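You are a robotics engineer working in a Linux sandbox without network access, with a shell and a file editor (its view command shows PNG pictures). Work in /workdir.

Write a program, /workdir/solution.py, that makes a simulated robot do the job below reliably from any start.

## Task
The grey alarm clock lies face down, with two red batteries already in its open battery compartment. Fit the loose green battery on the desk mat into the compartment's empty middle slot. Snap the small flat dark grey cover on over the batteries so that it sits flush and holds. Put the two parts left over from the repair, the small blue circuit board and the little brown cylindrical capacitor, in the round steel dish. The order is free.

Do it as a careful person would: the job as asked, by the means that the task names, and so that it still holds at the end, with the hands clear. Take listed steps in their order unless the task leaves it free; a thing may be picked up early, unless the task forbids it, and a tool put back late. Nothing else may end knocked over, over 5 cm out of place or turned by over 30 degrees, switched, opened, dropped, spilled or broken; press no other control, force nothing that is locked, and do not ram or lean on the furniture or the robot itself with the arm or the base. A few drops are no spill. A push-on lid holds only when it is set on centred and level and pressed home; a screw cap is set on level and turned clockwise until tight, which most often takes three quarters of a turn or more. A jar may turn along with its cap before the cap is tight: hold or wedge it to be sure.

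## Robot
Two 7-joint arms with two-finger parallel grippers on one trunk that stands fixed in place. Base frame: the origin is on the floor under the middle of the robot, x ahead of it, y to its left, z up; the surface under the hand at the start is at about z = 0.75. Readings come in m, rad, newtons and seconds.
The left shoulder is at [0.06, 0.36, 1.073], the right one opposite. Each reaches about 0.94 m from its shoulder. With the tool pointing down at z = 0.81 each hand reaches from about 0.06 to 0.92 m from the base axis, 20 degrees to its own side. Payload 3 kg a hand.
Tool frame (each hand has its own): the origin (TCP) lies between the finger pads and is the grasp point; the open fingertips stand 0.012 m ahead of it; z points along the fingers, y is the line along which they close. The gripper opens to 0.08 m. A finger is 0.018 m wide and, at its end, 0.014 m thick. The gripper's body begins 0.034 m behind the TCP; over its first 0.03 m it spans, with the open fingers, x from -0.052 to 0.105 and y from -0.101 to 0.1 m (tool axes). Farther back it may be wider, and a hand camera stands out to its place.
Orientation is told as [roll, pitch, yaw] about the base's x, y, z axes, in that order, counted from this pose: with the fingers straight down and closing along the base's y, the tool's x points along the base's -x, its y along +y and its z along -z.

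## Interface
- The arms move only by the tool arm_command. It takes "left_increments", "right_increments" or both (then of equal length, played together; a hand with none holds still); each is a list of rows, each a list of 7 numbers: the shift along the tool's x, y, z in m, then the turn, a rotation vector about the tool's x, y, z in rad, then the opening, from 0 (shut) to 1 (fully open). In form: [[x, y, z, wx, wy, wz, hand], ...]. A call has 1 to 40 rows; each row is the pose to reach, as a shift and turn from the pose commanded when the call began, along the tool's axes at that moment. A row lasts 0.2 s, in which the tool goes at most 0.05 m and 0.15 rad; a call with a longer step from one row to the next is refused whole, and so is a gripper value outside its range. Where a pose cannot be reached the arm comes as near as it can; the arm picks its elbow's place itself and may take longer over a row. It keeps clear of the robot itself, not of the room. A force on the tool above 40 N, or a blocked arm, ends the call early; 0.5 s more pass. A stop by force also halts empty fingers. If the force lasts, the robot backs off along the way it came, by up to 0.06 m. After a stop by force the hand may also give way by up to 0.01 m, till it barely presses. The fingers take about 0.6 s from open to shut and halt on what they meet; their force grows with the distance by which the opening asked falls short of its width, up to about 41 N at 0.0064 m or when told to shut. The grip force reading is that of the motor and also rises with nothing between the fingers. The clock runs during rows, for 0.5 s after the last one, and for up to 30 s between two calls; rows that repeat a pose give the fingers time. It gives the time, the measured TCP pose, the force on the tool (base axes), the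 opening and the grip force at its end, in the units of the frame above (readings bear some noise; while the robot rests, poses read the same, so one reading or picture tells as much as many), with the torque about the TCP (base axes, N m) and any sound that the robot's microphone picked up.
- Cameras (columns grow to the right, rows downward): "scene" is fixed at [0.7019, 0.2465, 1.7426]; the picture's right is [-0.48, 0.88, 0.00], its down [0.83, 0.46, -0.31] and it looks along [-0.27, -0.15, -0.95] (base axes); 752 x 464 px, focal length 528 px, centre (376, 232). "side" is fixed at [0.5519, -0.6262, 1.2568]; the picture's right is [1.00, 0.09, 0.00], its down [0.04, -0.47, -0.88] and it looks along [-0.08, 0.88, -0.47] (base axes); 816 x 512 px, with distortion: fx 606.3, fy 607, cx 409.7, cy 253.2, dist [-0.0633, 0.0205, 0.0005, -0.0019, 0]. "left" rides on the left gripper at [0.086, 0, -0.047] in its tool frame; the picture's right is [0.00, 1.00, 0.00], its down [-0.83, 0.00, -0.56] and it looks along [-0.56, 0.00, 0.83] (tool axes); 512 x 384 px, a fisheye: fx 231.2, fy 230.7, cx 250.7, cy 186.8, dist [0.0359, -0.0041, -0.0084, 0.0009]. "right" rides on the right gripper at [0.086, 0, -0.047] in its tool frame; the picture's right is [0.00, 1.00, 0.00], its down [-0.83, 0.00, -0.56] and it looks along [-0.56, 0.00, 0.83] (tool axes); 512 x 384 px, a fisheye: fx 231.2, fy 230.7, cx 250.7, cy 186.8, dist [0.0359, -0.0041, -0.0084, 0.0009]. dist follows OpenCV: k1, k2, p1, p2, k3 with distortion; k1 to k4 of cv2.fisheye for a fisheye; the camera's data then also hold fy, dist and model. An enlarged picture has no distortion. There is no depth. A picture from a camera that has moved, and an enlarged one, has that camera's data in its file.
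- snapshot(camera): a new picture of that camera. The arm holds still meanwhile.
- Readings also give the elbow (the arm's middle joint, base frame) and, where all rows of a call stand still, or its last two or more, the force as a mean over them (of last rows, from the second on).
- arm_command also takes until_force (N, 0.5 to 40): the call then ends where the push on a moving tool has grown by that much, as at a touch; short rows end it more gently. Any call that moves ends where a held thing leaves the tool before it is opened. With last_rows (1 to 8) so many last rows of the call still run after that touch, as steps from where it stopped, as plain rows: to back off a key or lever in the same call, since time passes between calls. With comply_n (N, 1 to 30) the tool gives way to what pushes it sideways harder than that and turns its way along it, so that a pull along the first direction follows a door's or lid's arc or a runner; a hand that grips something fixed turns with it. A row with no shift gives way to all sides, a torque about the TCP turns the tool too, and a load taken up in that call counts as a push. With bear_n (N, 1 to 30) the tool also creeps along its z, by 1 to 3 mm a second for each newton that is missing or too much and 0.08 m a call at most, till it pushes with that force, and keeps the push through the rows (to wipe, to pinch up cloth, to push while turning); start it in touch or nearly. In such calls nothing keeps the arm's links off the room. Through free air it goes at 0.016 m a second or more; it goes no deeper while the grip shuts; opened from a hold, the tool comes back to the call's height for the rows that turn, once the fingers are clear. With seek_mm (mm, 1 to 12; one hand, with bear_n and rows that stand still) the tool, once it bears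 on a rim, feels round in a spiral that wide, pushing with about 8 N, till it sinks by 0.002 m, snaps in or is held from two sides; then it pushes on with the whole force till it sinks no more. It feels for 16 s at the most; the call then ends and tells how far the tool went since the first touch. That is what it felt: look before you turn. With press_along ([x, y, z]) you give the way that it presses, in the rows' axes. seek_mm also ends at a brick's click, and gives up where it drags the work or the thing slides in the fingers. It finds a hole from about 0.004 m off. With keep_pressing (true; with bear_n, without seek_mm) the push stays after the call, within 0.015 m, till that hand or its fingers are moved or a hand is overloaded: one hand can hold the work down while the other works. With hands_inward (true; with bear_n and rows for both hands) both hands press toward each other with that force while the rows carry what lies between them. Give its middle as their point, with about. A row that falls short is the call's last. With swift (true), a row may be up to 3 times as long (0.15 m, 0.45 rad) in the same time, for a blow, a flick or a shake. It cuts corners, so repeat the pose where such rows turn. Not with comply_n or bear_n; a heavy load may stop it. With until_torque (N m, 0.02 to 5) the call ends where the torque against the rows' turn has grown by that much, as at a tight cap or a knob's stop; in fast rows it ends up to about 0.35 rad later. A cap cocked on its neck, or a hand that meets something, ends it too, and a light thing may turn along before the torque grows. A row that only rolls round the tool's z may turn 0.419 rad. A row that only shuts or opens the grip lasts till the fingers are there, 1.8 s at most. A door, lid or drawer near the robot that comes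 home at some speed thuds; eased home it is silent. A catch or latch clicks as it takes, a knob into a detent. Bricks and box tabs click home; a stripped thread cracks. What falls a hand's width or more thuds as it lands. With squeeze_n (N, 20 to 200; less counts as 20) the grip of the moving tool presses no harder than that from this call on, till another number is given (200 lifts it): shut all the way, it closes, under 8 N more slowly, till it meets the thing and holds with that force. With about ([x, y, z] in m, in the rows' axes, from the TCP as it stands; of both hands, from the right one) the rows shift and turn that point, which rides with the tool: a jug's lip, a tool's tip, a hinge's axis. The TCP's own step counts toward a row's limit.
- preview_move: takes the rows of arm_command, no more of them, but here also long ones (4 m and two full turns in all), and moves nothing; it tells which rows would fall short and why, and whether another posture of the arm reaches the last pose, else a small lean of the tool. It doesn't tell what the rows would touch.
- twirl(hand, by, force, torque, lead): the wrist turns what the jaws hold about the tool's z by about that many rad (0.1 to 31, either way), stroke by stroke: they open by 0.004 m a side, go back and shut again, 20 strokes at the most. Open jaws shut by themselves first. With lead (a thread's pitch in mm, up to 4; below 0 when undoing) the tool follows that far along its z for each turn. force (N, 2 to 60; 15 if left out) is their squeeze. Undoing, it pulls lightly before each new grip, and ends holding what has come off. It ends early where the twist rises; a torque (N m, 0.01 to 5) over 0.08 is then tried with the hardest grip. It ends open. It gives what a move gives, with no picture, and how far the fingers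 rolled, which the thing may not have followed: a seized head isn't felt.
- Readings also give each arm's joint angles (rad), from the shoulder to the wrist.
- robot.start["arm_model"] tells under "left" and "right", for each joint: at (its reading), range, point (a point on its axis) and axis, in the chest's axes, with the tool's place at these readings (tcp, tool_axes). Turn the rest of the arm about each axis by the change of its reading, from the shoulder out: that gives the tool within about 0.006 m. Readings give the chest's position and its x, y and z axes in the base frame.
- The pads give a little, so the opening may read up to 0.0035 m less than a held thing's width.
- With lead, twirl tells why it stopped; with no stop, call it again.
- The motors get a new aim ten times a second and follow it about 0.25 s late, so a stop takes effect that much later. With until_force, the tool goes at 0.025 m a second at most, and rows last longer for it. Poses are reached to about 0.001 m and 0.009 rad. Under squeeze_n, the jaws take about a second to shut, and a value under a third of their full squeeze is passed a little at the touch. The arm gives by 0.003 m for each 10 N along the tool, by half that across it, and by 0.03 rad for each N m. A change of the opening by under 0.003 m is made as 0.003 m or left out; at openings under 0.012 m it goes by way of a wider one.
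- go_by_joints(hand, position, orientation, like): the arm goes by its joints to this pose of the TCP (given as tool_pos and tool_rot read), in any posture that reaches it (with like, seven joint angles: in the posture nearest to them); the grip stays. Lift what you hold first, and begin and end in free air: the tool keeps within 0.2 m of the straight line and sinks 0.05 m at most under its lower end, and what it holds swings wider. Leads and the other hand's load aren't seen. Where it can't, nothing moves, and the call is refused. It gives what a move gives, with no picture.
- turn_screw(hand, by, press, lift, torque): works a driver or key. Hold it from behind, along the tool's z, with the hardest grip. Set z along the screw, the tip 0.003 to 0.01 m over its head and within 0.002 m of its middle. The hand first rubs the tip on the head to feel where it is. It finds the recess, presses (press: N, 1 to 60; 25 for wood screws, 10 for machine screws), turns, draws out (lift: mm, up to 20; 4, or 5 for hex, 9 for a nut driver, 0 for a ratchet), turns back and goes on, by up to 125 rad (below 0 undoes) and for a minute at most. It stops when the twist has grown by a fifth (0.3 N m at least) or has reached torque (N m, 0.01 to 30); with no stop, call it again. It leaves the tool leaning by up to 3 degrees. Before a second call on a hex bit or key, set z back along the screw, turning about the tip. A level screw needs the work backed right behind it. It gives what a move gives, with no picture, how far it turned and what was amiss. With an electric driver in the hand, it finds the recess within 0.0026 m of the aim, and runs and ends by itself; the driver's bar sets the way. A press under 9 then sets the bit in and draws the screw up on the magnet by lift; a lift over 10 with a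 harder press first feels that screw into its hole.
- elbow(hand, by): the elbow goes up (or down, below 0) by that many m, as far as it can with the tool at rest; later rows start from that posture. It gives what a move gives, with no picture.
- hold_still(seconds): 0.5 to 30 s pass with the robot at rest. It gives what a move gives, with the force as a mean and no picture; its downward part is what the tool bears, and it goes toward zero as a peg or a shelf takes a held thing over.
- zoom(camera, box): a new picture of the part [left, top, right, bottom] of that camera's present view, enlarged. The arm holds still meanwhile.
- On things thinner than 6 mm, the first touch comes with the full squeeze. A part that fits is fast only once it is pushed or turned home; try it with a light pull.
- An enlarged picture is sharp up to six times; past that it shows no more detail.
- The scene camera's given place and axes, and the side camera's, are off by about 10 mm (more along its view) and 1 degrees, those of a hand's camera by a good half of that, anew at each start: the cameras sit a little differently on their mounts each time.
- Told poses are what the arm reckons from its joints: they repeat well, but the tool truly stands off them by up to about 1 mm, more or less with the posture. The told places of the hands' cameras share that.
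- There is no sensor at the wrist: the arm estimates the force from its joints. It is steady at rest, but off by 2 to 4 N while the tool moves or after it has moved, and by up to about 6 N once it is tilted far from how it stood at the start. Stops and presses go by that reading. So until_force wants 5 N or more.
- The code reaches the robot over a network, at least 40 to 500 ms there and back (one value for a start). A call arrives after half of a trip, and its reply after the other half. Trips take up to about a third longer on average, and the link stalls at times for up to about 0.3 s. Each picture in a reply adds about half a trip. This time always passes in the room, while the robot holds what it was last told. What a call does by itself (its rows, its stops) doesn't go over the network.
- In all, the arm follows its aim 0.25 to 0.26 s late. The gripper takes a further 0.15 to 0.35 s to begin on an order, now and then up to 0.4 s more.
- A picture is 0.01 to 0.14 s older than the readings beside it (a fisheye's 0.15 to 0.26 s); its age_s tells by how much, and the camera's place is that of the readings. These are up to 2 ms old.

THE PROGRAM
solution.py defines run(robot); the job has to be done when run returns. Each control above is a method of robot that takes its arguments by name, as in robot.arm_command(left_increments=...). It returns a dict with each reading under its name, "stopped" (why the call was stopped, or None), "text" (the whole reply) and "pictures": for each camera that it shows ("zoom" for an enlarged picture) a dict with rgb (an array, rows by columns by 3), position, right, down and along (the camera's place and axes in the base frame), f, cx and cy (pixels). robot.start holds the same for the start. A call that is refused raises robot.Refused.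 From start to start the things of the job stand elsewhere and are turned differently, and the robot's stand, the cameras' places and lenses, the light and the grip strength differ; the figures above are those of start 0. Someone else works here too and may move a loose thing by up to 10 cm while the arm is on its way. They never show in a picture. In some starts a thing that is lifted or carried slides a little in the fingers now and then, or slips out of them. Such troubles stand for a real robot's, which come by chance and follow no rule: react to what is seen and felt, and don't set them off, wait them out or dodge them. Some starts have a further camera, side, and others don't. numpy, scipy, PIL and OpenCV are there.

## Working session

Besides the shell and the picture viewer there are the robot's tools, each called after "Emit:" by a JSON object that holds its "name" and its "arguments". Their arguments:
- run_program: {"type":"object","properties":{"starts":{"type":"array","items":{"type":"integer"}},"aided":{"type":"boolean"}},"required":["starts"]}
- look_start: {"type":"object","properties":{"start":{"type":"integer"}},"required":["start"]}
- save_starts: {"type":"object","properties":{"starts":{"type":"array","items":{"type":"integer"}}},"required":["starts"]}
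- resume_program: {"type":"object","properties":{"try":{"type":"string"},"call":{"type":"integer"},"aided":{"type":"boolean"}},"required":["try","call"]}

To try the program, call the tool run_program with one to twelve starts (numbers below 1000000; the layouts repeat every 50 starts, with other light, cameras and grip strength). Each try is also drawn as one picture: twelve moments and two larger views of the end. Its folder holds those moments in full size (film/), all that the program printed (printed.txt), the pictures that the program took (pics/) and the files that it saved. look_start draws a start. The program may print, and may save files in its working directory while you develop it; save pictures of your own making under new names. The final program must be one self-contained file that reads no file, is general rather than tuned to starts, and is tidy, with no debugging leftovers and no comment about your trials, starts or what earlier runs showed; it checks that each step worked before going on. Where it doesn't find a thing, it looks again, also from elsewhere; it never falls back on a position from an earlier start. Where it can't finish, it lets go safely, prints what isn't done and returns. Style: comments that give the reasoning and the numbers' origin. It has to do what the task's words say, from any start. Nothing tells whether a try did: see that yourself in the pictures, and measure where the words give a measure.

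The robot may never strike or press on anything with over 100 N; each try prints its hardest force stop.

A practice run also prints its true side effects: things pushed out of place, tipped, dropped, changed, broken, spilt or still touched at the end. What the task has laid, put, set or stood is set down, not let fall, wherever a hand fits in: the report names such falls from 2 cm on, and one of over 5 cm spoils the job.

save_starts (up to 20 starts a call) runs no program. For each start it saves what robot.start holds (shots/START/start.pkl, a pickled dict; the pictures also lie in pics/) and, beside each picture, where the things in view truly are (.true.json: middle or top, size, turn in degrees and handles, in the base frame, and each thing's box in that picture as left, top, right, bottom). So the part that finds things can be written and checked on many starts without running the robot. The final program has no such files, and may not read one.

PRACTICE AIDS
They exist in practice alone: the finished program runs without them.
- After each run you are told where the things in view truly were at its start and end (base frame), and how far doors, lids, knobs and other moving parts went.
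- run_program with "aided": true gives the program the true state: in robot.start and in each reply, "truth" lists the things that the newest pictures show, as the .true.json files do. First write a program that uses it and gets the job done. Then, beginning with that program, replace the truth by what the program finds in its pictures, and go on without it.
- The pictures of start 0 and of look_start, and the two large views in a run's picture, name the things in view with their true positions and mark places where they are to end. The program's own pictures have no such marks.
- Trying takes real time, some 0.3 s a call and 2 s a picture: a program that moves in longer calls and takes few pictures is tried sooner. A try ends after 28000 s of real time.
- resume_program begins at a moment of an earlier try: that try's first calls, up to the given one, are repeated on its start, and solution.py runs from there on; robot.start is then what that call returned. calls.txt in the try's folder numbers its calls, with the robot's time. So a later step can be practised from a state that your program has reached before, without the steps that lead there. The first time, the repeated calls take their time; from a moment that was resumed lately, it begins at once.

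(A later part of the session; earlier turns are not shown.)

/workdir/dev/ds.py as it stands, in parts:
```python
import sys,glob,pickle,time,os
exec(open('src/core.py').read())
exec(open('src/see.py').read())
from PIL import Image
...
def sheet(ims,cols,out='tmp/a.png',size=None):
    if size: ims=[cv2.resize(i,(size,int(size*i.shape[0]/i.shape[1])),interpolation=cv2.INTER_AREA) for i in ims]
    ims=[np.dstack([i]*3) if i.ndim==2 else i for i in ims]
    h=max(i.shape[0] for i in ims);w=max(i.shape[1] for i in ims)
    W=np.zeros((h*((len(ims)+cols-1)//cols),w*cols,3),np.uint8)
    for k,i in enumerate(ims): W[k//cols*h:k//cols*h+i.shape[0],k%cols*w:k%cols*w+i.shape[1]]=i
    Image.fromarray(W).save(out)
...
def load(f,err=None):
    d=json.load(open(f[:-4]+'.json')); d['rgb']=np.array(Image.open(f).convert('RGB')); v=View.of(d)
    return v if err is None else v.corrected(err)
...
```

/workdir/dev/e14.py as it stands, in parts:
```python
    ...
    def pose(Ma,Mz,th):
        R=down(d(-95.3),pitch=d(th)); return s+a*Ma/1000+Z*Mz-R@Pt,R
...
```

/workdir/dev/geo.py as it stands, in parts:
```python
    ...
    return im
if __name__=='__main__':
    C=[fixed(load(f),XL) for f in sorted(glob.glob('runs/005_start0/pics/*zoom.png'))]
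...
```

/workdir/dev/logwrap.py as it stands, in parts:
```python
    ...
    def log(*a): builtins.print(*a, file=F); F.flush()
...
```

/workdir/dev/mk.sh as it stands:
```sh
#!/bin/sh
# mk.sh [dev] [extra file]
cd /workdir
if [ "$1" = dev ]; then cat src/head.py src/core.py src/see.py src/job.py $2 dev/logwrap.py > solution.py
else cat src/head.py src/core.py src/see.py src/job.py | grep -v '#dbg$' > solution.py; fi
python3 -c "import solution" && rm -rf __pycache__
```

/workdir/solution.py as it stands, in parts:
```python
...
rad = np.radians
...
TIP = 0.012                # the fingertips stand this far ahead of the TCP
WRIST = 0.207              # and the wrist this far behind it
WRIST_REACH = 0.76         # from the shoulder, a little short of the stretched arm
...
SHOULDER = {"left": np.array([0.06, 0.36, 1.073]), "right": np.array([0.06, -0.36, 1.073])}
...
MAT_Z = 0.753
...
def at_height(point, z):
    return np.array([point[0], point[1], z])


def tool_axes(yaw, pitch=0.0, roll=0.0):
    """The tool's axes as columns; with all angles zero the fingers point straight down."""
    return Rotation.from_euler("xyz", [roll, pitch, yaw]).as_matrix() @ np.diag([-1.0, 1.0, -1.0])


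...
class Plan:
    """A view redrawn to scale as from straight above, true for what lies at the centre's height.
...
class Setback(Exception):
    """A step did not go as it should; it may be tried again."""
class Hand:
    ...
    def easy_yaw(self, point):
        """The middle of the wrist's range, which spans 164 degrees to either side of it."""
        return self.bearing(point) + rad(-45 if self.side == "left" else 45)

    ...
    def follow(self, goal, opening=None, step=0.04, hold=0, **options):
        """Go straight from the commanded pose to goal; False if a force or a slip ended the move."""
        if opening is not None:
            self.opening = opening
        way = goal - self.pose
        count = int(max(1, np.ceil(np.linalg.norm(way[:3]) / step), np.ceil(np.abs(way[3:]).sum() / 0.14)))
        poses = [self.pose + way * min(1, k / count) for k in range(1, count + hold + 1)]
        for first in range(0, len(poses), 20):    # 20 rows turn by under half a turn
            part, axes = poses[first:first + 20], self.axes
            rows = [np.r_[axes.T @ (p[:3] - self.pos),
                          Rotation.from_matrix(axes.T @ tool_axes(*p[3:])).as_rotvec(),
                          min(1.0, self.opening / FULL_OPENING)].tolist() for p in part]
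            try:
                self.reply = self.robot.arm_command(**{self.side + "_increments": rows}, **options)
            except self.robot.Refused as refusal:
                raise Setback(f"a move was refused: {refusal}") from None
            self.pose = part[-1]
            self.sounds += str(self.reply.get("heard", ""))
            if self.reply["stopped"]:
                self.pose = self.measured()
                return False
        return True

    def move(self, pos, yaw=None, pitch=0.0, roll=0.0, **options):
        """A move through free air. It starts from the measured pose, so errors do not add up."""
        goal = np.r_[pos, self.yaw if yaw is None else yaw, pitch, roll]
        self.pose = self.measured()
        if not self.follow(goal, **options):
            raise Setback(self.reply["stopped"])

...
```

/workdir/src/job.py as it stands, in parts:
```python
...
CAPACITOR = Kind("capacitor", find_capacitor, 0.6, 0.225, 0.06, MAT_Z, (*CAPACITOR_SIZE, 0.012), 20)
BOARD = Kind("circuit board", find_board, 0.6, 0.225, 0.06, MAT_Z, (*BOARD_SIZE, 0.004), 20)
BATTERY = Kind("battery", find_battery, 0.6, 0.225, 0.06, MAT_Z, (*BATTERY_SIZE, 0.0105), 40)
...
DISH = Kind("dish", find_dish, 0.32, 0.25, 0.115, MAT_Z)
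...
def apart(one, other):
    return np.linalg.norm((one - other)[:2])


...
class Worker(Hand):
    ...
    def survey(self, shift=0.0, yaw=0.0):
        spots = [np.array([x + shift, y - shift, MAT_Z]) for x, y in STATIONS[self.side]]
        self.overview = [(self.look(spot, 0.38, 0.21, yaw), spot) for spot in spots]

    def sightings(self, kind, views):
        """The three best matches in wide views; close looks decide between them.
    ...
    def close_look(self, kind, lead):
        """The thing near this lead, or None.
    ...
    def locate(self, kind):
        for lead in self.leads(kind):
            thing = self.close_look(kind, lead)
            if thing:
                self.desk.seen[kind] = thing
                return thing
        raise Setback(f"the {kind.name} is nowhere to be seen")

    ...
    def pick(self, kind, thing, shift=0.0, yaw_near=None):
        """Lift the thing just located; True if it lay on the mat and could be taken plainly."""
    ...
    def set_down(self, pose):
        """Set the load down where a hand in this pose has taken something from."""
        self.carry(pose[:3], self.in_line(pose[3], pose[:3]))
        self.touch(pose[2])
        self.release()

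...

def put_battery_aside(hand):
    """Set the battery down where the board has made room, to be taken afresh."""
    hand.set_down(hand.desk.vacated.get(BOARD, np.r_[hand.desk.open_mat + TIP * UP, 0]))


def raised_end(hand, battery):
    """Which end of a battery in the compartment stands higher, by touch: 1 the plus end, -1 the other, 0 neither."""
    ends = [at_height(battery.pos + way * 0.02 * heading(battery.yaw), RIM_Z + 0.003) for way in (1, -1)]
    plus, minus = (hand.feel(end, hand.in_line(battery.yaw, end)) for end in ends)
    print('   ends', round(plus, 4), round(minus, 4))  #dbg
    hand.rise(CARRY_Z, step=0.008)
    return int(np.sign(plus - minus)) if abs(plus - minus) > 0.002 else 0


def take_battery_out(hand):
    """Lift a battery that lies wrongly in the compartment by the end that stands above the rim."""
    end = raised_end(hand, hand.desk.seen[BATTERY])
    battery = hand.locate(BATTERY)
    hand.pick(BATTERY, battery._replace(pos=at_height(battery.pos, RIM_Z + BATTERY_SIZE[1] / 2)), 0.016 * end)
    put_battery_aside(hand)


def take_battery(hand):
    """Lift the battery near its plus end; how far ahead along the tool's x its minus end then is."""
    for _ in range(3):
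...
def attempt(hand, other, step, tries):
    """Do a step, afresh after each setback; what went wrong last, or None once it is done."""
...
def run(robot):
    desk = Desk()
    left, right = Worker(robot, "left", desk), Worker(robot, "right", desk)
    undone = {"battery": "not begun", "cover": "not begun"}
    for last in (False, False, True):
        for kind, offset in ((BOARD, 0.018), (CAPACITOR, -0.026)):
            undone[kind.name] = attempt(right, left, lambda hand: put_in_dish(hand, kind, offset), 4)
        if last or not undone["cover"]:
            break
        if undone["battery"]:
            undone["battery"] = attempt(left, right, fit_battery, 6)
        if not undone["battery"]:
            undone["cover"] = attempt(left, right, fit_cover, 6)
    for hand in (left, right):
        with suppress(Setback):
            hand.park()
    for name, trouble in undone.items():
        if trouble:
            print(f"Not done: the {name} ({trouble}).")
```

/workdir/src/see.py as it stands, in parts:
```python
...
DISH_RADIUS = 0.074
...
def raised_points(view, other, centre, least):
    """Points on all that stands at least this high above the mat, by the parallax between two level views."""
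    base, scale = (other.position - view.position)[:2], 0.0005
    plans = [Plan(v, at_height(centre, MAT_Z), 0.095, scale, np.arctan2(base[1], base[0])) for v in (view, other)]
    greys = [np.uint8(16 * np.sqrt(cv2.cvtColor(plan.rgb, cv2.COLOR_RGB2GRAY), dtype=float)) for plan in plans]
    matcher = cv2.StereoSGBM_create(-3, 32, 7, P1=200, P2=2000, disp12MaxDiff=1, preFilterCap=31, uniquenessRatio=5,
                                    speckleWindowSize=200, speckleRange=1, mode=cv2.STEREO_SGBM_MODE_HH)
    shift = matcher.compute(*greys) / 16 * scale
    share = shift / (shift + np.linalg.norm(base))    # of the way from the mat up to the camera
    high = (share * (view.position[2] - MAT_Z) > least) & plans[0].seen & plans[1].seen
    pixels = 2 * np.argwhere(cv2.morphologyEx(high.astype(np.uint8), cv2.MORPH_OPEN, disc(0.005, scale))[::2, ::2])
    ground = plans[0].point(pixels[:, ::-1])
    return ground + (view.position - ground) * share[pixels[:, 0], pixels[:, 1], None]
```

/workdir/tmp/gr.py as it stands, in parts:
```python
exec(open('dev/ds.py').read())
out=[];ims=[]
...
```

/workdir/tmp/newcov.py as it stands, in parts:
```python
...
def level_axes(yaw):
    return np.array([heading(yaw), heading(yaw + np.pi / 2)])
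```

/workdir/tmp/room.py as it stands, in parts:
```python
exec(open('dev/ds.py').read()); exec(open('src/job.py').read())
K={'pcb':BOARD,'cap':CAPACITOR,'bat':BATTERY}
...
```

```bash
cd /workdir; cat > dev/e16.py <<'EOF'
exec(open('dev/ds.py').read())
import builtins
_p=print
def print(*a):
    if not str(a[0]).startswith('   '): _p(*a)
pairs=[]
for d in sorted(glob.glob('runs/0[23]*_start*')):
    if not os.path.exists(d+'/log.txt'): continue
    L=open(d+'/log.txt').read()
    if 'picture<obstacles' not in L: continue
    E={m[1]:np.array(eval(m[2])) for m in re.finditer(r'mount (left|right) (\[.*?\])',L)}
    fs=sorted(glob.glob(d+'/pics/*_zoom.png')); side=None; prev=None
    for l in L.split('\n'):
        m=re.match(r'\s*\[(\d+)\] mv \S* (left|right) ',l)
        if m: side=m[2]
        m=re.match(r'\s*\[(\d+)\] pic (\d+) (\S+)',l)
        if m:
            if m[3].startswith('picture<obstacles') and side in E and int(m[2])<=len(fs): pairs.append((d,int(m[1]),fs[int(m[2])-2],fs[int(m[2])-1],E[side]))
pickle.dump(pairs,open('tmp/pairs.pkl','wb')); print(len(pairs))
EOF
python3 dev/e16.py; cat > dev/e17.py <<'EOF'
exec(open('dev/ds.py').read())
pairs=pickle.load(open('tmp/pairs.pkl','rb'))
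def show(k,fn=None):
    d,n,a,b,E=pairs[k]; a,b=load(a,E),load(b,E); spot=at_height(a.position,MAT_Z)
    P=(fn or raised_points)(a,b,spot,0.012); base=(b.position-a.position)[:2]
    pl=Plan(a,spot,0.095,0.0005,np.arctan2(base[1],base[0])); im=pl.rgb.copy()
    G=a.position+(P-a.position)*((MAT_Z-a.position[2])/(P[:,2:]-a.position[2]))
    px=np.round((G-spot)@level_axes(pl.yaw).T/pl.scale+pl.middle).astype(int)
    h=np.clip((P[:,2]-MAT_Z-0.012)/0.03,0,1)
    im[px[:,1],px[:,0]]=np.stack([255+0*h,255*h,0*h],1)
    cv2.putText(im,f'{k} {d[5:]} {n}',(2,12),0,0.45,(255,255,0)); return im
if __name__=='__main__':
    ks=[int(a) for a in sys.argv[1:]] or [k for k,p in enumerate(pairs) if '034' in p[0]][:20]
    sheet([show(k) for k in ks],5)
EOF
python3 dev/e17.py
```

```text
217
```

View /workdir/tmp/a.png

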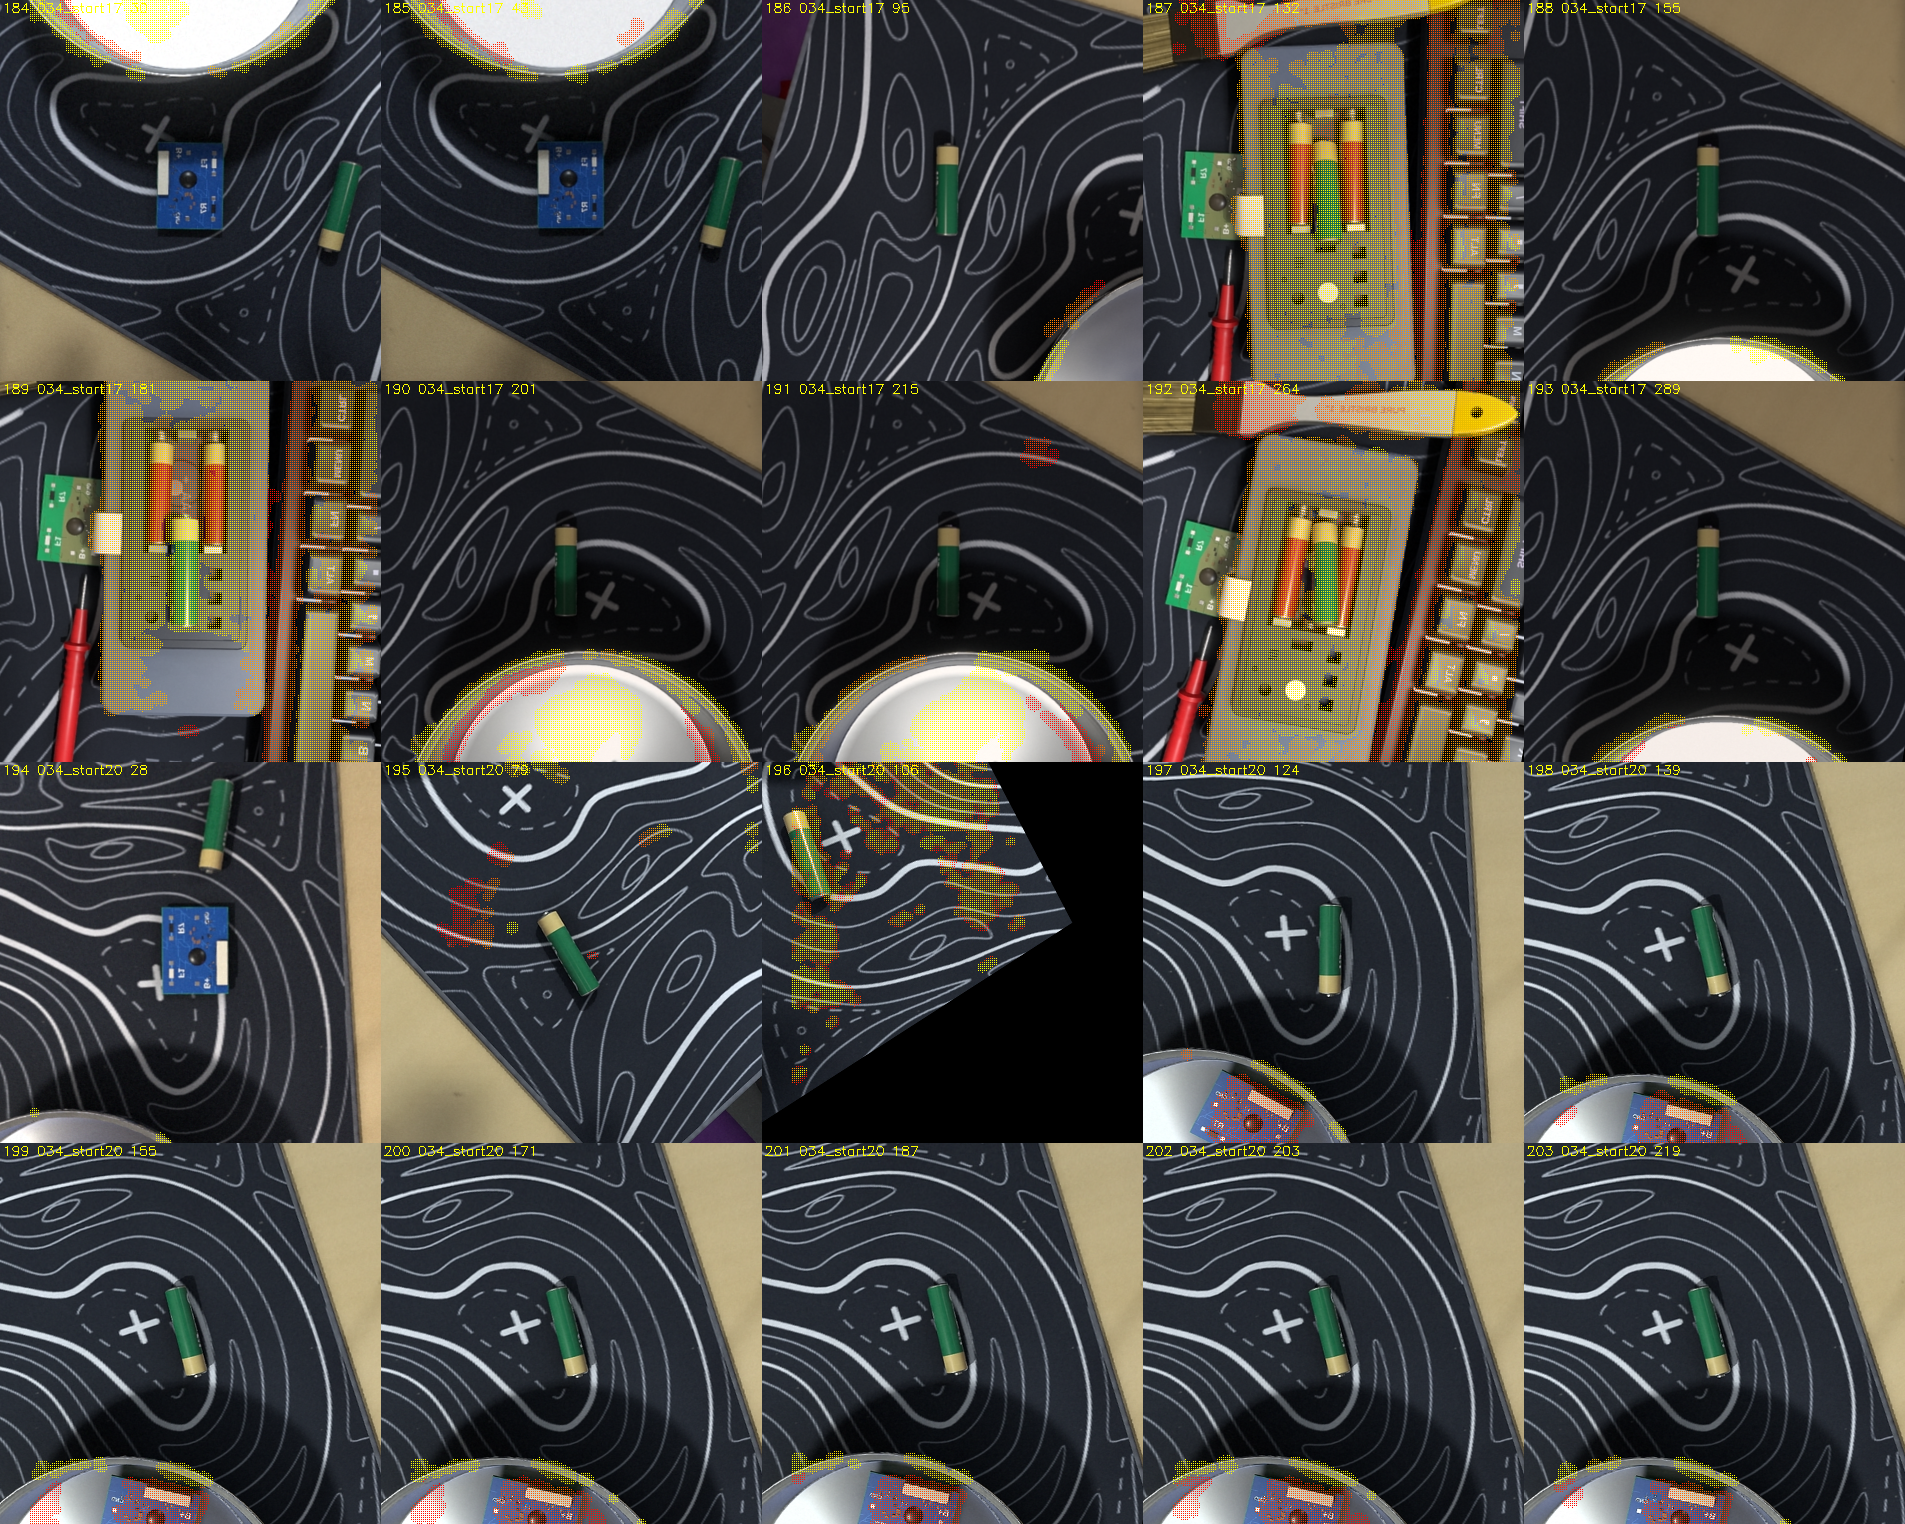

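```bash
cd /workdir; cat > dev/e18.py <<'EOF'
exec(open('dev/e17.py').read().split("if __name__")[0])
R=[]
for k,(d,n,a,b,E) in enumerate(pairs):
    a,b=load(a,E),load(b,E); spot=at_height(a.position,MAT_Z); base=(b.position-a.position)[:2]
    plans=[Plan(v,spot,0.095,0.0005,np.arctan2(base[1],base[0])) for v in (a,b)]
    g=[np.float32(16*np.sqrt(cv2.cvtColor(p.rgb,cv2.COLOR_RGB2GRAY),dtype=float)) for p in plans]
    (dx,dy),r=cv2.phaseCorrelate(*g,cv2.createHanningWindow(g[0].shape,cv2.CV_32F))
    R.append((k,np.linalg.norm(base),dx,dy,r))
R=np.array(R)
print(np.percentile(np.abs(R[:,3]),[50,75,90,95,99]))
for r in R[np.argsort(-np.abs(R[:,3]))[:14]]: print(pairs[int(r[0])][:2],np.round(r,3))
print(R[195], R[R[:,1]<0.045])
EOF
python3 dev/e18.py
```

```text
Traceback (most recent call last):
  File "/workdir/dev/e18.py", line 4, in <module>
    a,b=load(a,E),load(b,E); spot=at_height(a.position,MAT_Z); base=(b.position-a.position)[:2]
        ~~~~^^^^^
  File "<string>", line 29, in load
  File "<string>", line 67, in corrected
  File "scipy/spatial/transform/_rotation.pyx", line 1280, in scipy.spatial.transform._rotation.Rotation.from_rotvec
ValueError: Expected `rot_vec` to have shape (3,) or (N, 3), got (4,)
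```

```bash
cd /workdir; sed -i 's/np.array(eval(m\[2\])) for/np.array(eval(m[2]))[:6] for/' dev/e16.py; python3 dev/e16.py; python3 dev/e18.py
```

```text
217
[0.3028 0.6067 1.013  1.3372 2.4602]
('runs/034_start20', 79) [195.      0.051   0.327   3.32    0.901]
('runs/032_start21', 326) [149.      0.05  -26.293   2.728   0.128]
('runs/025_start104', 51) [36.     0.     4.73  -2.555  0.887]
('runs/034_start21', 379) [212.      0.051 -21.748   1.963   0.335]
('runs/032_start21', 303) [148.      0.051 -27.195   1.945   0.095]
('runs/032_start21', 348) [150.      0.05    0.177   1.788   0.214]
('runs/031_start17', 196) [117.      0.051 -19.296  -1.693   0.342]
('runs/034_start17', 215) [191.      0.051   0.762   1.642   0.87 ]
('runs/033_start17', 185) [158.      0.051   1.271   1.536   0.903]
('runs/034_start17', 155) [188.      0.049   0.676   1.506   0.906]
('runs/029_start34', 89) [75.     0.05  -1.796  1.452  0.723]
('runs/033_start17', 141) [156.      0.05    0.238   1.308   0.871]
('runs/031_start15', 67) [103.      0.05   -1.296  -1.262   0.785]
('runs/032_start17', 140) [130.      0.048 -17.081   1.251   0.155]
[195.       0.0508   0.3269   3.3198   0.9008] [[  0.       0.0001   0.2122   0.0865   0.7566]
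 [  1.       0.0002  -0.1054   0.3104   0.6815]
 [  2.       0.0001   0.3081  -0.1041   0.7177]
 [  3.       0.0002   0.3198   0.1437   0.7179]
 [  4.       0.0001   0.3872   0.2255   0.8927]
 [  5.       0.0001   0.05     0.4041   0.8614]
 [  6.       0.      -0.1421   0.2132   0.7913]
 [  7.       0.0003   0.5361   0.2635   0.8491]
 [  8.       0.      -0.1773  -0.0108   0.7753]
 [  9.       0.0001   0.1594   0.0497   0.7061]
 [ 10.       0.0001  -0.1099  -0.2812   0.7631]
 [ 11.       0.0005   1.5596  -1.1961   0.8268]
 [ 12.       0.0001   0.0851  -0.0885   0.8155]
 [ 13.       0.0001  -0.0167  -0.2693   0.7784]
 [ 14.       0.0001  -0.0538  -0.2734   0.7716]
 [ 15.       0.      -0.1408  -0.1663   0.7956]
 [ 16.       0.0001  -0.8379   0.3395   0.6663]
 [ 17.       0.0001  -0.071    0.1095   0.7778]
 [ 18.       0.0001  -0.2519  -0.2029   0.7801]
 [ 19.       0.0001   0.181   -0.1813   0.7585]
 [ 20.       0.      -0.0637   0.0328   0.7794]
 [ 21.       0.0001   0.8334  -0.0099   0.8991]
 [ 22.       0.0001  -0.0342   0.2573   0.9229]
 [ 23.       0.0005   2.4354   0.3821   0.9511]
 [ 24.       0.0001   0.546   -0.1301   0.7627]
 [ 25.       0.0001  -0.0718   0.1257   0.8314]
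 [ 26.       0.0001   0.3226   0.3714   0.9061]
 [ 27.       0.0001  -0.0721  -0.7581   0.9098]
 [ 28.       0.0002  -0.3339  -0.2946   0.8401]
 [ 29.       0.0001  -0.2394   0.0985   0.7218]
 [ 30.       0.0001  -0.0156   0.1823   0.7837]
 [ 31.       0.0002  -0.8504   0.3898   0.9193]
 [ 32.       0.0001   0.1114   0.0087   0.7829]
 [ 33.       0.0002  -0.0899   0.0487   0.7235]
 [ 34.       0.0001   0.1344   0.0956   0.8241]
 [ 35.       0.0001   1.9146   0.4537   0.8283]
 [ 36.       0.0002   4.7303  -2.5549   0.8867]
 [ 37.       0.      -1.3443  -0.4117   0.6994]
 [ 38.       0.0002   1.0484  -0.3253   0.7138]
 [ 39.       0.0001   0.2885   0.2182   0.8015]
 [ 40.       0.0001   0.329   -0.0187   0.9563]
 [ 41.       0.0001  -0.0367  -0.0407   0.8776]
 [ 42.       0.      -0.5905   0.9847   0.9703]
 [ 43.       0.0002   0.1025   0.6067   0.7715]
 [ 44.       0.0003   0.1167  -0.1926   0.7996]
 [ 45.       0.0001  -0.02    -0.2616   0.7858]
 [ 46.       0.0001   0.5809  -0.1052   0.7648]
 [ 47.       0.0001   0.1993   0.0406   0.782 ]
 [ 48.       0.0001   0.089    0.5288   0.8168]
 [ 49.       0.       0.0347  -1.0491   0.8233]
 [ 50.       0.0001   1.0844  -0.2306   0.8106]
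 [ 51.       0.      -0.2378   0.0136   0.7884]
 [ 52.       0.0001   0.9389   0.1181   0.7125]
 [ 53.       0.0001   0.0329   0.131    0.7813]
 [ 54.       0.0007  -0.3497   0.8109   0.8857]
 [ 55.       0.       0.2833   0.4359   0.7979]
 [196.       0.0024  -0.0974   0.0828   0.8134]]
```

```bash
cd /workdir; python3 - <<'EOF'
p='src/see.py'; s=open(p).read()
old=s[s.index('    greys = [np.uint8(16'):s.index('    matcher = cv2.StereoSGBM')]
new='''    greys = [16 * np.sqrt(cv2.cvtColor(plan.rgb, cv2.COLOR_RGB2GRAY), dtype=np.float32) for plan in plans]
    # The plans may be off by 2 mm across the baseline, which would lift the printed lines that run along it.
    window = cv2.createHanningWindow(greys[0].shape, cv2.CV_32F)
    off = np.clip(cv2.phaseCorrelate(greys[0] * window, greys[1] * window)[0][1], -4, 4)
    greys[1] = cv2.warpAffine(greys[1], np.array([[1, 0, 0], [0, 1, -off]]), greys[1].shape)
'''
s=s.replace(old,new).replace('matcher.compute(*greys)','matcher.compute(*np.uint8(greys))')
open(p,'w').write(s)
EOF
tail -18 src/see.py; python3 dev/e17.py 195 149 212 148 150 117 191 158 188 75 156 103 130 187 194
```

```text
def raised_points(view, other, centre, least):
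    """Points on all that stands at least this high above the mat, by the parallax between two level views."""
    base, scale = (other.position - view.position)[:2], 0.0005
    plans = [Plan(v, at_height(centre, MAT_Z), 0.095, scale, np.arctan2(base[1], base[0])) for v in (view, other)]
    greys = [16 * np.sqrt(cv2.cvtColor(plan.rgb, cv2.COLOR_RGB2GRAY), dtype=np.float32) for plan in plans]
    # The plans may be off by 2 mm across the baseline, which would lift the printed lines that run along it.
    window = cv2.createHanningWindow(greys[0].shape, cv2.CV_32F)
    off = np.clip(cv2.phaseCorrelate(greys[0] * window, greys[1] * window)[0][1], -4, 4)
    greys[1] = cv2.warpAffine(greys[1], np.array([[1, 0, 0], [0, 1, -off]]), greys[1].shape)
    matcher = cv2.StereoSGBM_create(-3, 32, 7, P1=200, P2=2000, disp12MaxDiff=1, preFilterCap=31, uniquenessRatio=5,
                                    speckleWindowSize=200, speckleRange=1, mode=cv2.STEREO_SGBM_MODE_HH)
    shift = matcher.compute(*np.uint8(greys)) / 16 * scale
    share = shift / (shift + np.linalg.norm(base))    # of the way from the mat up to the camera
    high = (share * (view.position[2] - MAT_Z) > least) & plans[0].seen & plans[1].seen
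    pixels = 2 * np.argwhere(cv2.morphologyEx(high.astype(np.uint8), cv2.MORPH_OPEN, disc(0.005, scale))[::2, ::2])
    ground = plans[0].point(pixels[:, ::-1])
    return ground + (view.position - ground) * share[pixels[:, 0], pixels[:, 1], None]
```

View /workdir/tmp/a.png

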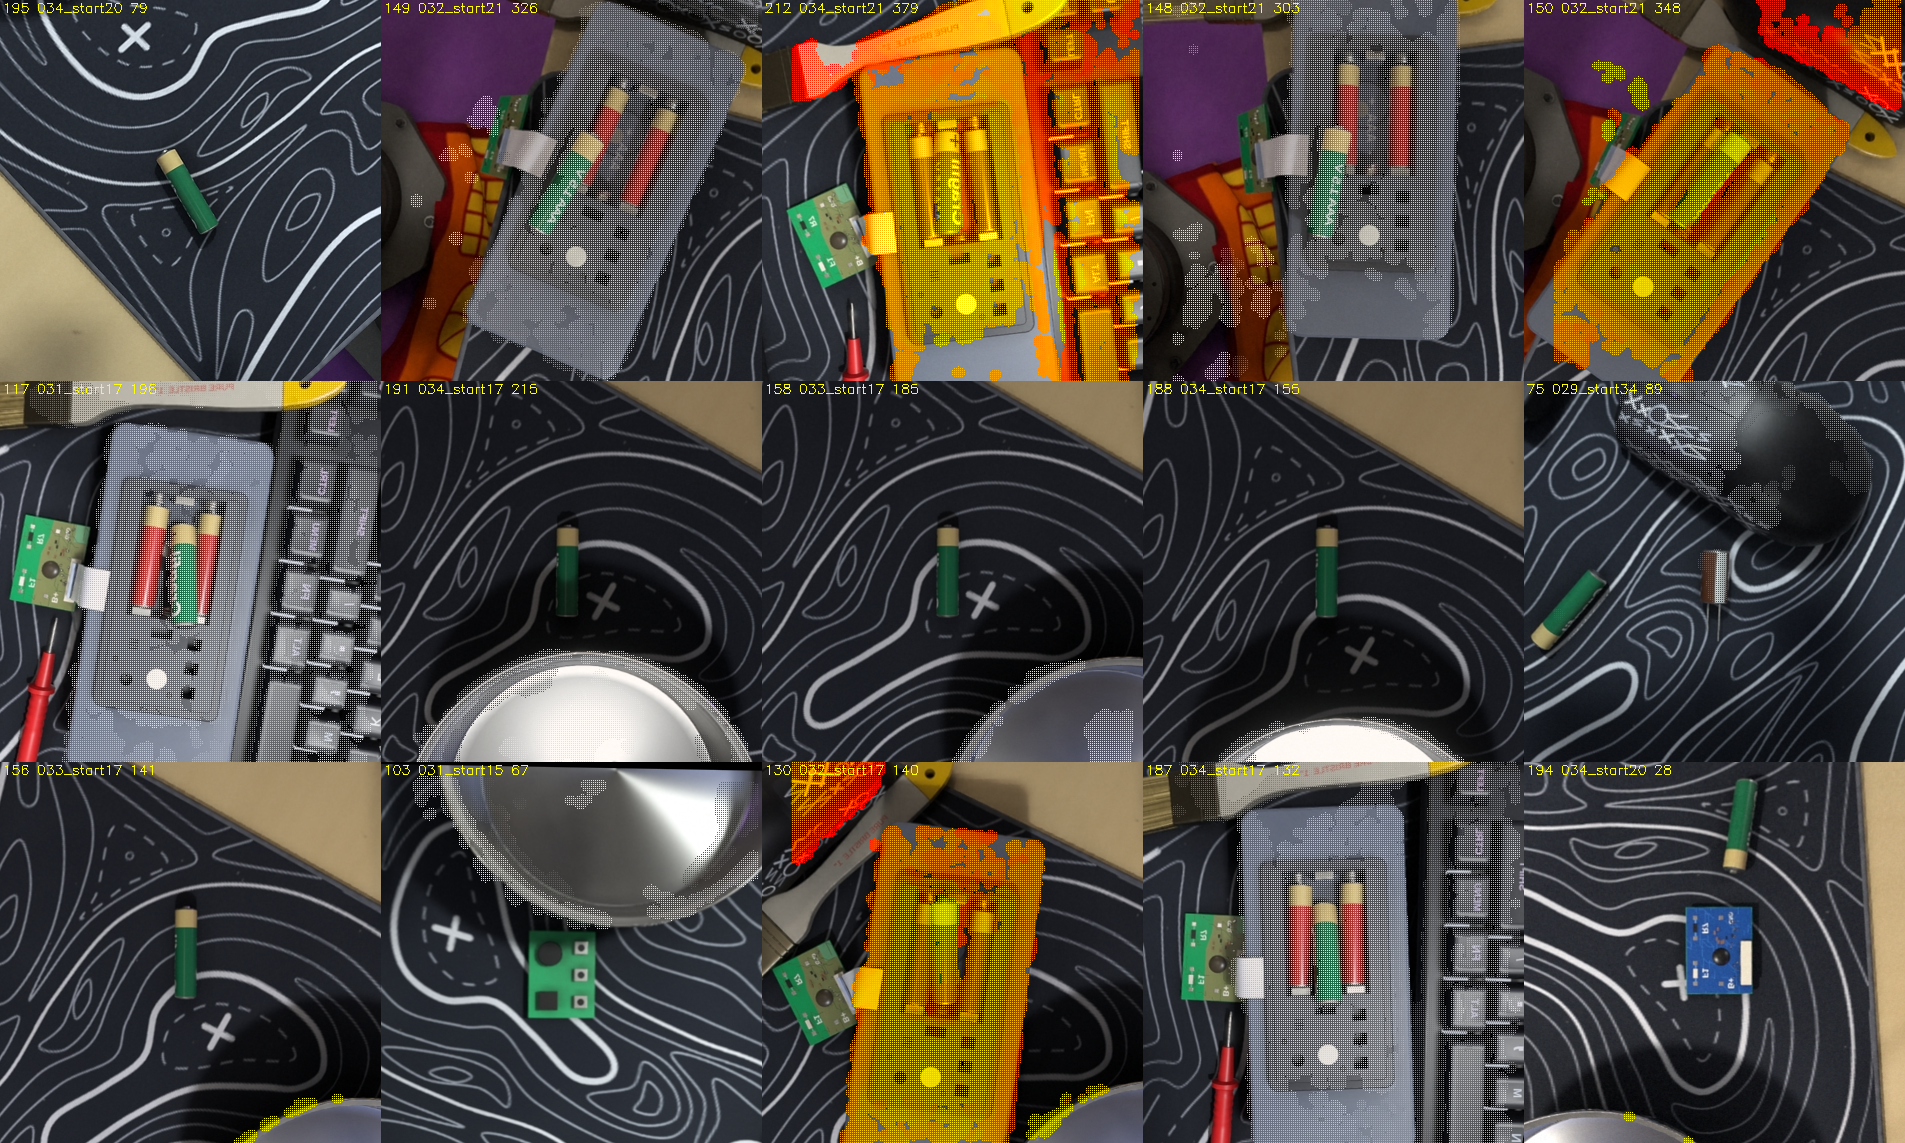

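```bash
cd /workdir; python3 - <<'EOF'
p='src/core.py'; s=open(p).read()
old=s[s.index('        """Go straight from the commanded pose'):s.index('        for first in range(0, len(poses), 20)')]
new='''        """Go from the commanded pose to goal; False if a force or a slip ended the move.

        Seen from above it is the wrist that goes straight, for then all the way lies within the arm's reach.
        """
        def lean(pose):
            return np.r_[WRIST * tool_axes(*pose[3:])[:2, 2], 0, 0, 0, 0]

        if opening is not None:
            self.opening = opening
        way = goal - self.pose
        count = int(max(1, np.ceil(np.linalg.norm(way[:3]) / step), np.ceil(np.abs(way[3:]).sum() / 0.14)))
        path = np.linspace(self.pose - lean(self.pose), goal - lean(goal), count + 1)
        poses = [pose + lean(pose) for pose in path[1:]] + [goal] * hold
'''
s=s.replace(old,new); open(p,'w').write(s)
p='src/job.py'; s=open(p).read()
old=s[s.index('def put_battery_aside'):s.index('def raised_end')]
new='''def put_battery_aside(hand):
    """Set the battery down where the loose parts have made room, clear of the dish and in the left arm's reach."""
    places = [hand.desk.vacated[kind][:4] for kind in (BOARD, CAPACITOR, BATTERY) if kind in hand.desk.vacated]
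    places.insert(0, np.r_[np.mean(places, axis=0)[:3], hand.yaw])

    def ease(place):
        clearance = apart(place[:3], hand.desk.seen[DISH].pos) - DISH_RADIUS - 0.04 if DISH in hand.desk.seen else 0.0
        return min(clearance, WRIST_REACH - 0.02 - apart(place[:3], SHOULDER["left"]), 0.0)

    hand.set_down(max(places, key=ease))


def fetch_battery(hand):
    """Bring the battery nearer if it has come to lie beyond the reach of the left arm, which is to fit it."""
    hand.survey()
    for lead in hand.sightings(BATTERY, hand.overview):
        battery = apart(lead.pos, SHOULDER["left"]) > WRIST_REACH and hand.close_look(BATTERY, lead)
        if battery:
            hand.pick(BATTERY, battery)
            put_battery_aside(hand)
            return


'''
s=s.replace(old,new)
s=s.replace('''            undone["battery"] = attempt(left, right, fit_battery, 6)''','''            attempt(right, left, fetch_battery, 3)
            undone["battery"] = attempt(left, right, fit_battery, 6)''')
s=s.replace('''        battery = hand.locate(BATTERY)
        easy = hand.easy_yaw(battery.pos)
''','''        battery = hand.locate(BATTERY)
        if apart(battery.pos, SHOULDER[hand.side]) > WRIST_REACH + 0.015:
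            raise Setback("the battery is out of reach")
        easy = hand.easy_yaw(battery.pos)
''')
open(p,'w').write(s)
EOF
python3 - <<'EOF'
# worst row length with the curved path
exec(open('/workdir/src/core.py').read())
rng=np.random.default_rng(0); worst=0
for _ in range(4000):
    a=np.r_[rng.uniform(-.3,.3,3)*rng.choice([0.1,0.5,1]),rng.uniform(-2.6,2.6),rad(rng.choice([0,16,-12,30,1,23,-23])),0]; b=np.r_[0,0,0,rng.uniform(-2.6,2.6)*rng.choice([0,1])+a[3]*rng.choice([0,1]),rad(rng.choice([0,16,-12,30,1])),0]
    lean=lambda pose: np.r_[WRIST * tool_axes(*pose[3:])[:2, 2], 0, 0, 0, 0]
    way=b-a; count=int(max(1, np.ceil(np.linalg.norm(way[:3]) / .04), np.ceil(np.abs(way[3:]).sum() / 0.14)))
    P=np.array([p+lean(p) for p in np.linspace(a-lean(a),b-lean(b),count+1)])
    w=np.linalg.norm(np.diff(P[:,:3],axis=0),axis=1).max()
    if w>worst: worst=w; print(round(w,4),np.round(a,2),np.round(b,2),count)
EOF
```

```text
0.0023 [ 0.01 -0.01 -0.03  1.63  0.    0.  ] [0.   0.   0.   3.78 0.02 0.  ] 16
0.0194 [ 0.03  0.26  0.19 -2.59 -0.21  0.  ] [ 0.    0.    0.   -5.01  0.52  0.  ] 23
0.032 [ 0.06 -0.03 -0.11  0.13  0.4   0.  ] [0.   0.   0.   0.   0.52 0.  ] 4
0.0407 [ 0.26 -0.09  0.04 -0.93  0.4   0.  ] [ 0.    0.    0.   -1.77  0.28  0.  ] 7
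0.0431 [-0.2   0.21  0.19 -0.57  0.    0.  ] [0.   0.   0.   0.   0.52 0.  ] 9
0.0441 [-0.26 -0.05  0.18  1.73  0.52  0.  ] [ 0.    0.    0.    2.05 -0.21  0.  ] 8
0.0448 [-0.06  0.27  0.22 -2.47 -0.21  0.  ] [ 0.    0.    0.   -2.91  0.52  0.  ] 9
0.0457 [-0.16  0.25 -0.1  -2.4   0.52  0.  ] [ 0.    0.    0.   -1.84  0.    0.  ] 8
```

```bash
cd /workdir; cat > dev/x_t1.py <<'EOF'

def run(robot, _run0=run):
    import os, re
    n = int(re.findall(r'start(\d+)', os.getcwd())[-1])
    fetch = fetch_battery; first = [True]
    def hooked(hand):
        if first.pop() if first else False:
            b = hand.locate(BATTERY); hand.pick(BATTERY, b); hand.set_down(np.r_[{35: (0.60, -0.25), 6: (0.63, -0.21)}[n], MAT_Z + TIP, 0.3]); hand.desk.seen.pop(BATTERY); return
        fetch(hand)
    if n in (35, 6): globals()['fetch_battery'] = hooked
    _run0(robot)
EOF
dev/mk.sh dev dev/x_t1.py
```

```text
(no output)
```

Emit:
{"name": "run_program", "arguments": {"starts": [20,35,6], "aided": true}}

```text
start 20: the program ran to its end; ended at 406 s after 239 calls; force stops 0; side effects: none; picture: runs/035_start20/film.png
truly, at the start (base frame, m): small battery middle [0.511, -0.238, 0.758], turned 12.0 degrees; centre clock battery slot top [0.603, 0.175, 0.779], turned -95.0 degrees; alarm clock middle [0.605, 0.196, 0.772], turned -95.0 degrees; salvaged circuit board middle [0.57, -0.224, 0.757], turned -177.0 degrees; steel parts dish middle [0.706, -0.163, 0.774], turned -8.0 degrees; capacitor middle [0.553, -0.065, 0.759], turned -151.0 degrees; small battery middle [0.591, 0.177, 0.785], turned -92.0 degrees; ribbon cable middle [0.567, 0.196, 0.777], its own corners [[0.564, 0.204, 0.762], [0.564, 0.187, 0.762], [0.577, 0.188, 0.788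], [0.578, 0.205, 0.788]], 53% lying open; test lead plug middle [0.485, 0.227, 0.787], turned -5.0 degrees; test lead plug middle [0.486, 0.24, 0.787], turned -5.0 degrees; small battery middle [0.614, 0.175, 0.785], turned -92.0 degrees; range dial middle [0.481, 0.275, 0.783], turned to 135.0 degrees (shut 0.0, open 270.0); second alt key middle [0.665, 0.204, 0.782], slid to -0.0 (shut 0.0, open 0.004); fn key middle [0.664, 0.18, 0.782], slid to -0.0 (shut 0.0, open 0.004); space key middle [0.667, 0.275, 0.782], slid to -0.0 (shut 0.0, open 0.004); clock circuit board middle [0.549, 0.19, 0.757], turned -90.0 degrees
truly, at the end (base frame, m): small battery middle [0.607, 0.179, 0.784], turned -94.0 degrees; centre clock battery slot top [0.607, 0.179, 0.779], turned -94.0 degrees; alarm clock middle [0.608, 0.2, 0.772], turned -94.0 degrees; salvaged circuit board middle [0.724, -0.164, 0.771], turned 92.0 degrees; steel parts dish middle [0.706, -0.163, 0.774], turned -8.0 degrees; capacitor middle [0.68, -0.173, 0.773], turned 92.0 degrees; fine brush middle [0.536, 0.455, 0.756], turned -22.0 degrees; phone charger middle [0.497, 0.69, 0.818], turned -90.0 degrees; phone middle [0.523, 0.6, 0.758], turned -70.0 degrees; lamp adaptor middle [0.531, 0.69, 0.822], turned -90.0 degrees; travel adaptor middle [0.449, 0.686, 0.798], turned -90.0 degrees; lamp lead middle [0.576, 0.685, 0.812]; range dial middle [0.481, 0.275, 0.783], turned to 135.0 degrees (shut 0.0, open 270.0); multimeter middle [0.481, 0.279, 0.766], turned -5.0 degrees; computer power button middle [0.705, -0.553, 1.121], slid to -0.0 (shut 0.0, open 0.002); test lead plug middle [0.486, 0.24, 0.787], turned -5.0 degrees
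truly, parts that move: range dial turns from 0 (shut) to 270 (open) degrees: 135 at the start, 135 to 135 on the way, 135 at the end; second alt key slides from 0 (shut) to 4 (open) mm: -0 at the start, -0 to -0 on the way, -0 at the end; fn key slides from 0 (shut) to 4 (open) mm: -0 at the start, -0 to -0 on the way, -0 at the end; space key slides from 0 (shut) to 4 (open) mm: -0 at the start, -0 to -0 on the way, -0 at the end; menu mouse button slides from 0 (shut) to 1 (open) mm: -0 at the start, -0 to -0 on the way, -0 at the end; scroll wheel turns from 0 (shut) to 360 (open) degrees: -0 at the start, -0 to -0 on the way, -0 at the end; keypad enter key slides from 0 (shut) to 4 (open) mm: -0 at the start, -0 to -0 on the way, -0 at the end; keypad period key slides from 0 (shut) to 4 (open) mm: -0 at the start, -0 to -0 on the way, -0 at the end

start 35: the program ran to its end; ended at 511 s after 322 calls; force stops 0; side effects: none; picture: runs/035_start35/film.png
truly, at the start (base frame, m): small battery middle [0.496, -0.171, 0.758], turned -99.0 degrees; centre clock battery slot top [0.653, 0.175, 0.779], turned -95.0 degrees; alarm clock middle [0.655, 0.196, 0.772], turned -95.0 degrees; salvaged circuit board middle [0.581, -0.254, 0.757], turned -104.0 degrees; steel parts dish middle [0.716, -0.161, 0.774], turned -76.0 degrees; capacitor middle [0.56, -0.071, 0.759], turned -13.0 degrees; plastic jug middle [0.684, -0.413, 0.818], turned -10.0 degrees; computer power button middle [0.755, -0.553, 1.121], slid to -0.0 (shut 0.0, open 0.002); test lead plug middle [0.535, 0.227, 0.787], turned -5.0 degrees; test lead plug middle [0.536, 0.24, 0.787], turned -5.0 degrees; small battery middle [0.641, 0.177, 0.785], turned -92.0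 degrees; ribbon cable middle [0.617, 0.196, 0.777], its own corners [[0.614, 0.204, 0.762], [0.614, 0.187, 0.762], [0.627, 0.188, 0.788], [0.628, 0.205, 0.788]], 53% lying open; small battery middle [0.664, 0.175, 0.785], turned -92.0 degrees; range dial middle [0.531, 0.275, 0.783], turned to 135.0 degrees (shut 0.0, open 270.0); second alt key middle [0.715, 0.204, 0.782], slid to -0.0 (shut 0.0, open 0.004); fn key middle [0.714, 0.18, 0.782], slid to -0.0 (shut 0.0, open 0.004)
truly, at the end (base frame, m): small battery middle [0.654, 0.173, 0.784], turned -96.0 degrees; centre clock battery slot top [0.654, 0.173, 0.779], turned -96.0 degrees; alarm clock middle [0.656, 0.194, 0.772], turned -96.0 degrees; salvaged circuit board middle [0.732, -0.163, 0.771], turned 92.0 degrees; steel parts dish middle [0.716, -0.161, 0.774], turned -76.0 degrees; capacitor middle [0.69, -0.155, 0.773], turned -88.0 degrees; phone charger middle [0.547, 0.69, 0.818], turned -90.0 degrees; fine brush middle [0.586, 0.455, 0.756], turned -22.0 degrees; travel adaptor middle [0.499, 0.686, 0.798], turned -90.0 degrees; phone middle [0.573, 0.6, 0.758], turned -70.0 degrees; lamp adaptor middle [0.581, 0.69, 0.822], turned -90.0 degrees; range dial middle [0.531, 0.275, 0.783], turned to 135.0 degrees (shut 0.0, open 270.0); multimeter middle [0.531, 0.279, 0.766], turned -5.0 degrees; lamp lead middle [0.626, 0.685, 0.812]; test lead plug middle [0.536, 0.24, 0.787], turned -5.0 degrees; test lead plug middle [0.535, 0.227, 0.787], turned -5.0 degrees
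truly, parts that move: computer power button slides from 0 (shut) to 2 (open) mm: -0 at the start, -0 to -0 on the way, -0 at the end; range dial turns from 0 (shut) to 270 (open) degrees: 135 at the start, 135 to 135 on the way, 135 at the end; second alt key slides from 0 (shut) to 4 (open) mm: -0 at the start, -0 to -0 on the way, -0 at the end; fn key slides from 0 (shut) to 4 (open) mm: -0 at the start, -0 to -0 on the way, -0 at the end; menu mouse button slides from 0 (shut) to 1 (open) mm: -0 at the start, -0 to -0 on the way, -0 at the end; scroll wheel turns from 0 (shut) to 360 (open) degrees: -0 at the start, -0 to -0 on the way, -0 at the end; main mouse button slides from 0 (shut) to 1 (open) mm: -0 at the start, -0 to -0 on the way, -0 at the end; keypad enter key slides from 0 (shut) to 4 (open) mm: -0 at the start, -0 to -0 on the way, -0 at the end

start 6: the program ran to its end; ended at 643 s after 351 calls; force stops 0; side effects: none; picture: runs/035_start6/film.png
truly, at the start (base frame, m): small battery middle [0.474, -0.232, 0.758], turned 46.0 degrees; centre clock battery slot top [0.653, 0.175, 0.779], turned -95.0 degrees; alarm clock middle [0.655, 0.196, 0.772], turned -95.0 degrees; salvaged circuit board middle [0.616, -0.2, 0.757], turned -165.0 degrees; steel parts dish middle [0.73, -0.15, 0.774], turned -90.0 degrees; capacitor middle [0.553, -0.087, 0.759], turned 94.0 degrees; test lead plug middle [0.535, 0.227, 0.787], turned -5.0 degrees; test lead plug middle [0.536, 0.24, 0.787], turned -5.0 degrees; small battery middle [0.641, 0.177, 0.785], turned -92.0 degrees; ribbon cable middle [0.617, 0.196, 0.777], its own corners [[0.614, 0.204, 0.762], [0.614, 0.187, 0.762], [0.627, 0.188, 0.788], [0.628, 0.205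, 0.788]], 53% lying open; small battery middle [0.664, 0.175, 0.785], turned -92.0 degrees; range dial middle [0.531, 0.275, 0.783], turned to 135.0 degrees (shut 0.0, open 270.0); clock circuit board middle [0.599, 0.19, 0.757], turned -90.0 degrees; flat brush middle [0.629, 0.107, 0.774], turned 171.0 degrees; multimeter middle [0.531, 0.279, 0.766], turned -5.0 degrees; fn key middle [0.714, 0.18, 0.782], slid to -0.0 (shut 0.0, open 0.004)
truly, at the end (base frame, m): small battery middle [0.656, 0.178, 0.784], turned -95.0 degrees; centre clock battery slot top [0.657, 0.178, 0.779], turned -95.0 degrees; alarm clock middle [0.658, 0.199, 0.772], turned -95.0 degrees; salvaged circuit board middle [0.748, -0.15, 0.771], turned 92.0 degrees; steel parts dish middle [0.73, -0.15, 0.774], turned -90.0 degrees; capacitor middle [0.703, -0.142, 0.773], turned -88.0 degrees; phone charger middle [0.547, 0.69, 0.818], turned -90.0 degrees; fine brush middle [0.586, 0.455, 0.756], turned -22.0 degrees; travel adaptor middle [0.499, 0.686, 0.798], turned -90.0 degrees; phone middle [0.573, 0.6, 0.758], turned -70.0 degrees; lamp adaptor middle [0.581, 0.69, 0.822], turned -90.0 degrees; range dial middle [0.531, 0.275, 0.783], turned to 135.0 degrees (shut 0.0, open 270.0); multimeter middle [0.531, 0.279, 0.766], turned -5.0 degrees; lamp lead middle [0.626, 0.685, 0.812]; test lead plug middle [0.536, 0.24, 0.787], turned -5.0 degrees; test lead plug middle [0.535, 0.227, 0.787], turned -5.0 degrees
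truly, parts that move: range dial turns from 0 (shut) to 270 (open) degrees: 135 at the start, 135 to 135 on the way, 135 at the end; fn key slides from 0 (shut) to 4 (open) mm: -0 at the start, -0 to -0 on the way, -0 at the end; menu mouse button slides from 0 (shut) to 1 (open) mm: -0 at the start, -0 to -0 on the way, -0 at the end; scroll wheel turns from 0 (shut) to 360 (open) degrees: -0 at the start, -0 to -0 on the way, -0 at the end; main mouse button slides from 0 (shut) to 1 (open) mm: -0 at the start, -0 to -0 on the way, -0 at the end; keypad enter key slides from 0 (shut) to 4 (open) mm: -0 at the start, -0 to -0 on the way, -0 at the end; back thumb button slides from 0 (shut) to 1 (open) mm: -0 at the start, -0 to -0 on the way, -0 at the end; forward thumb button slides from 0 (shut) to 1 (open) mm: -0 at the start, -0 to -0 on the way, -0 at the end
```

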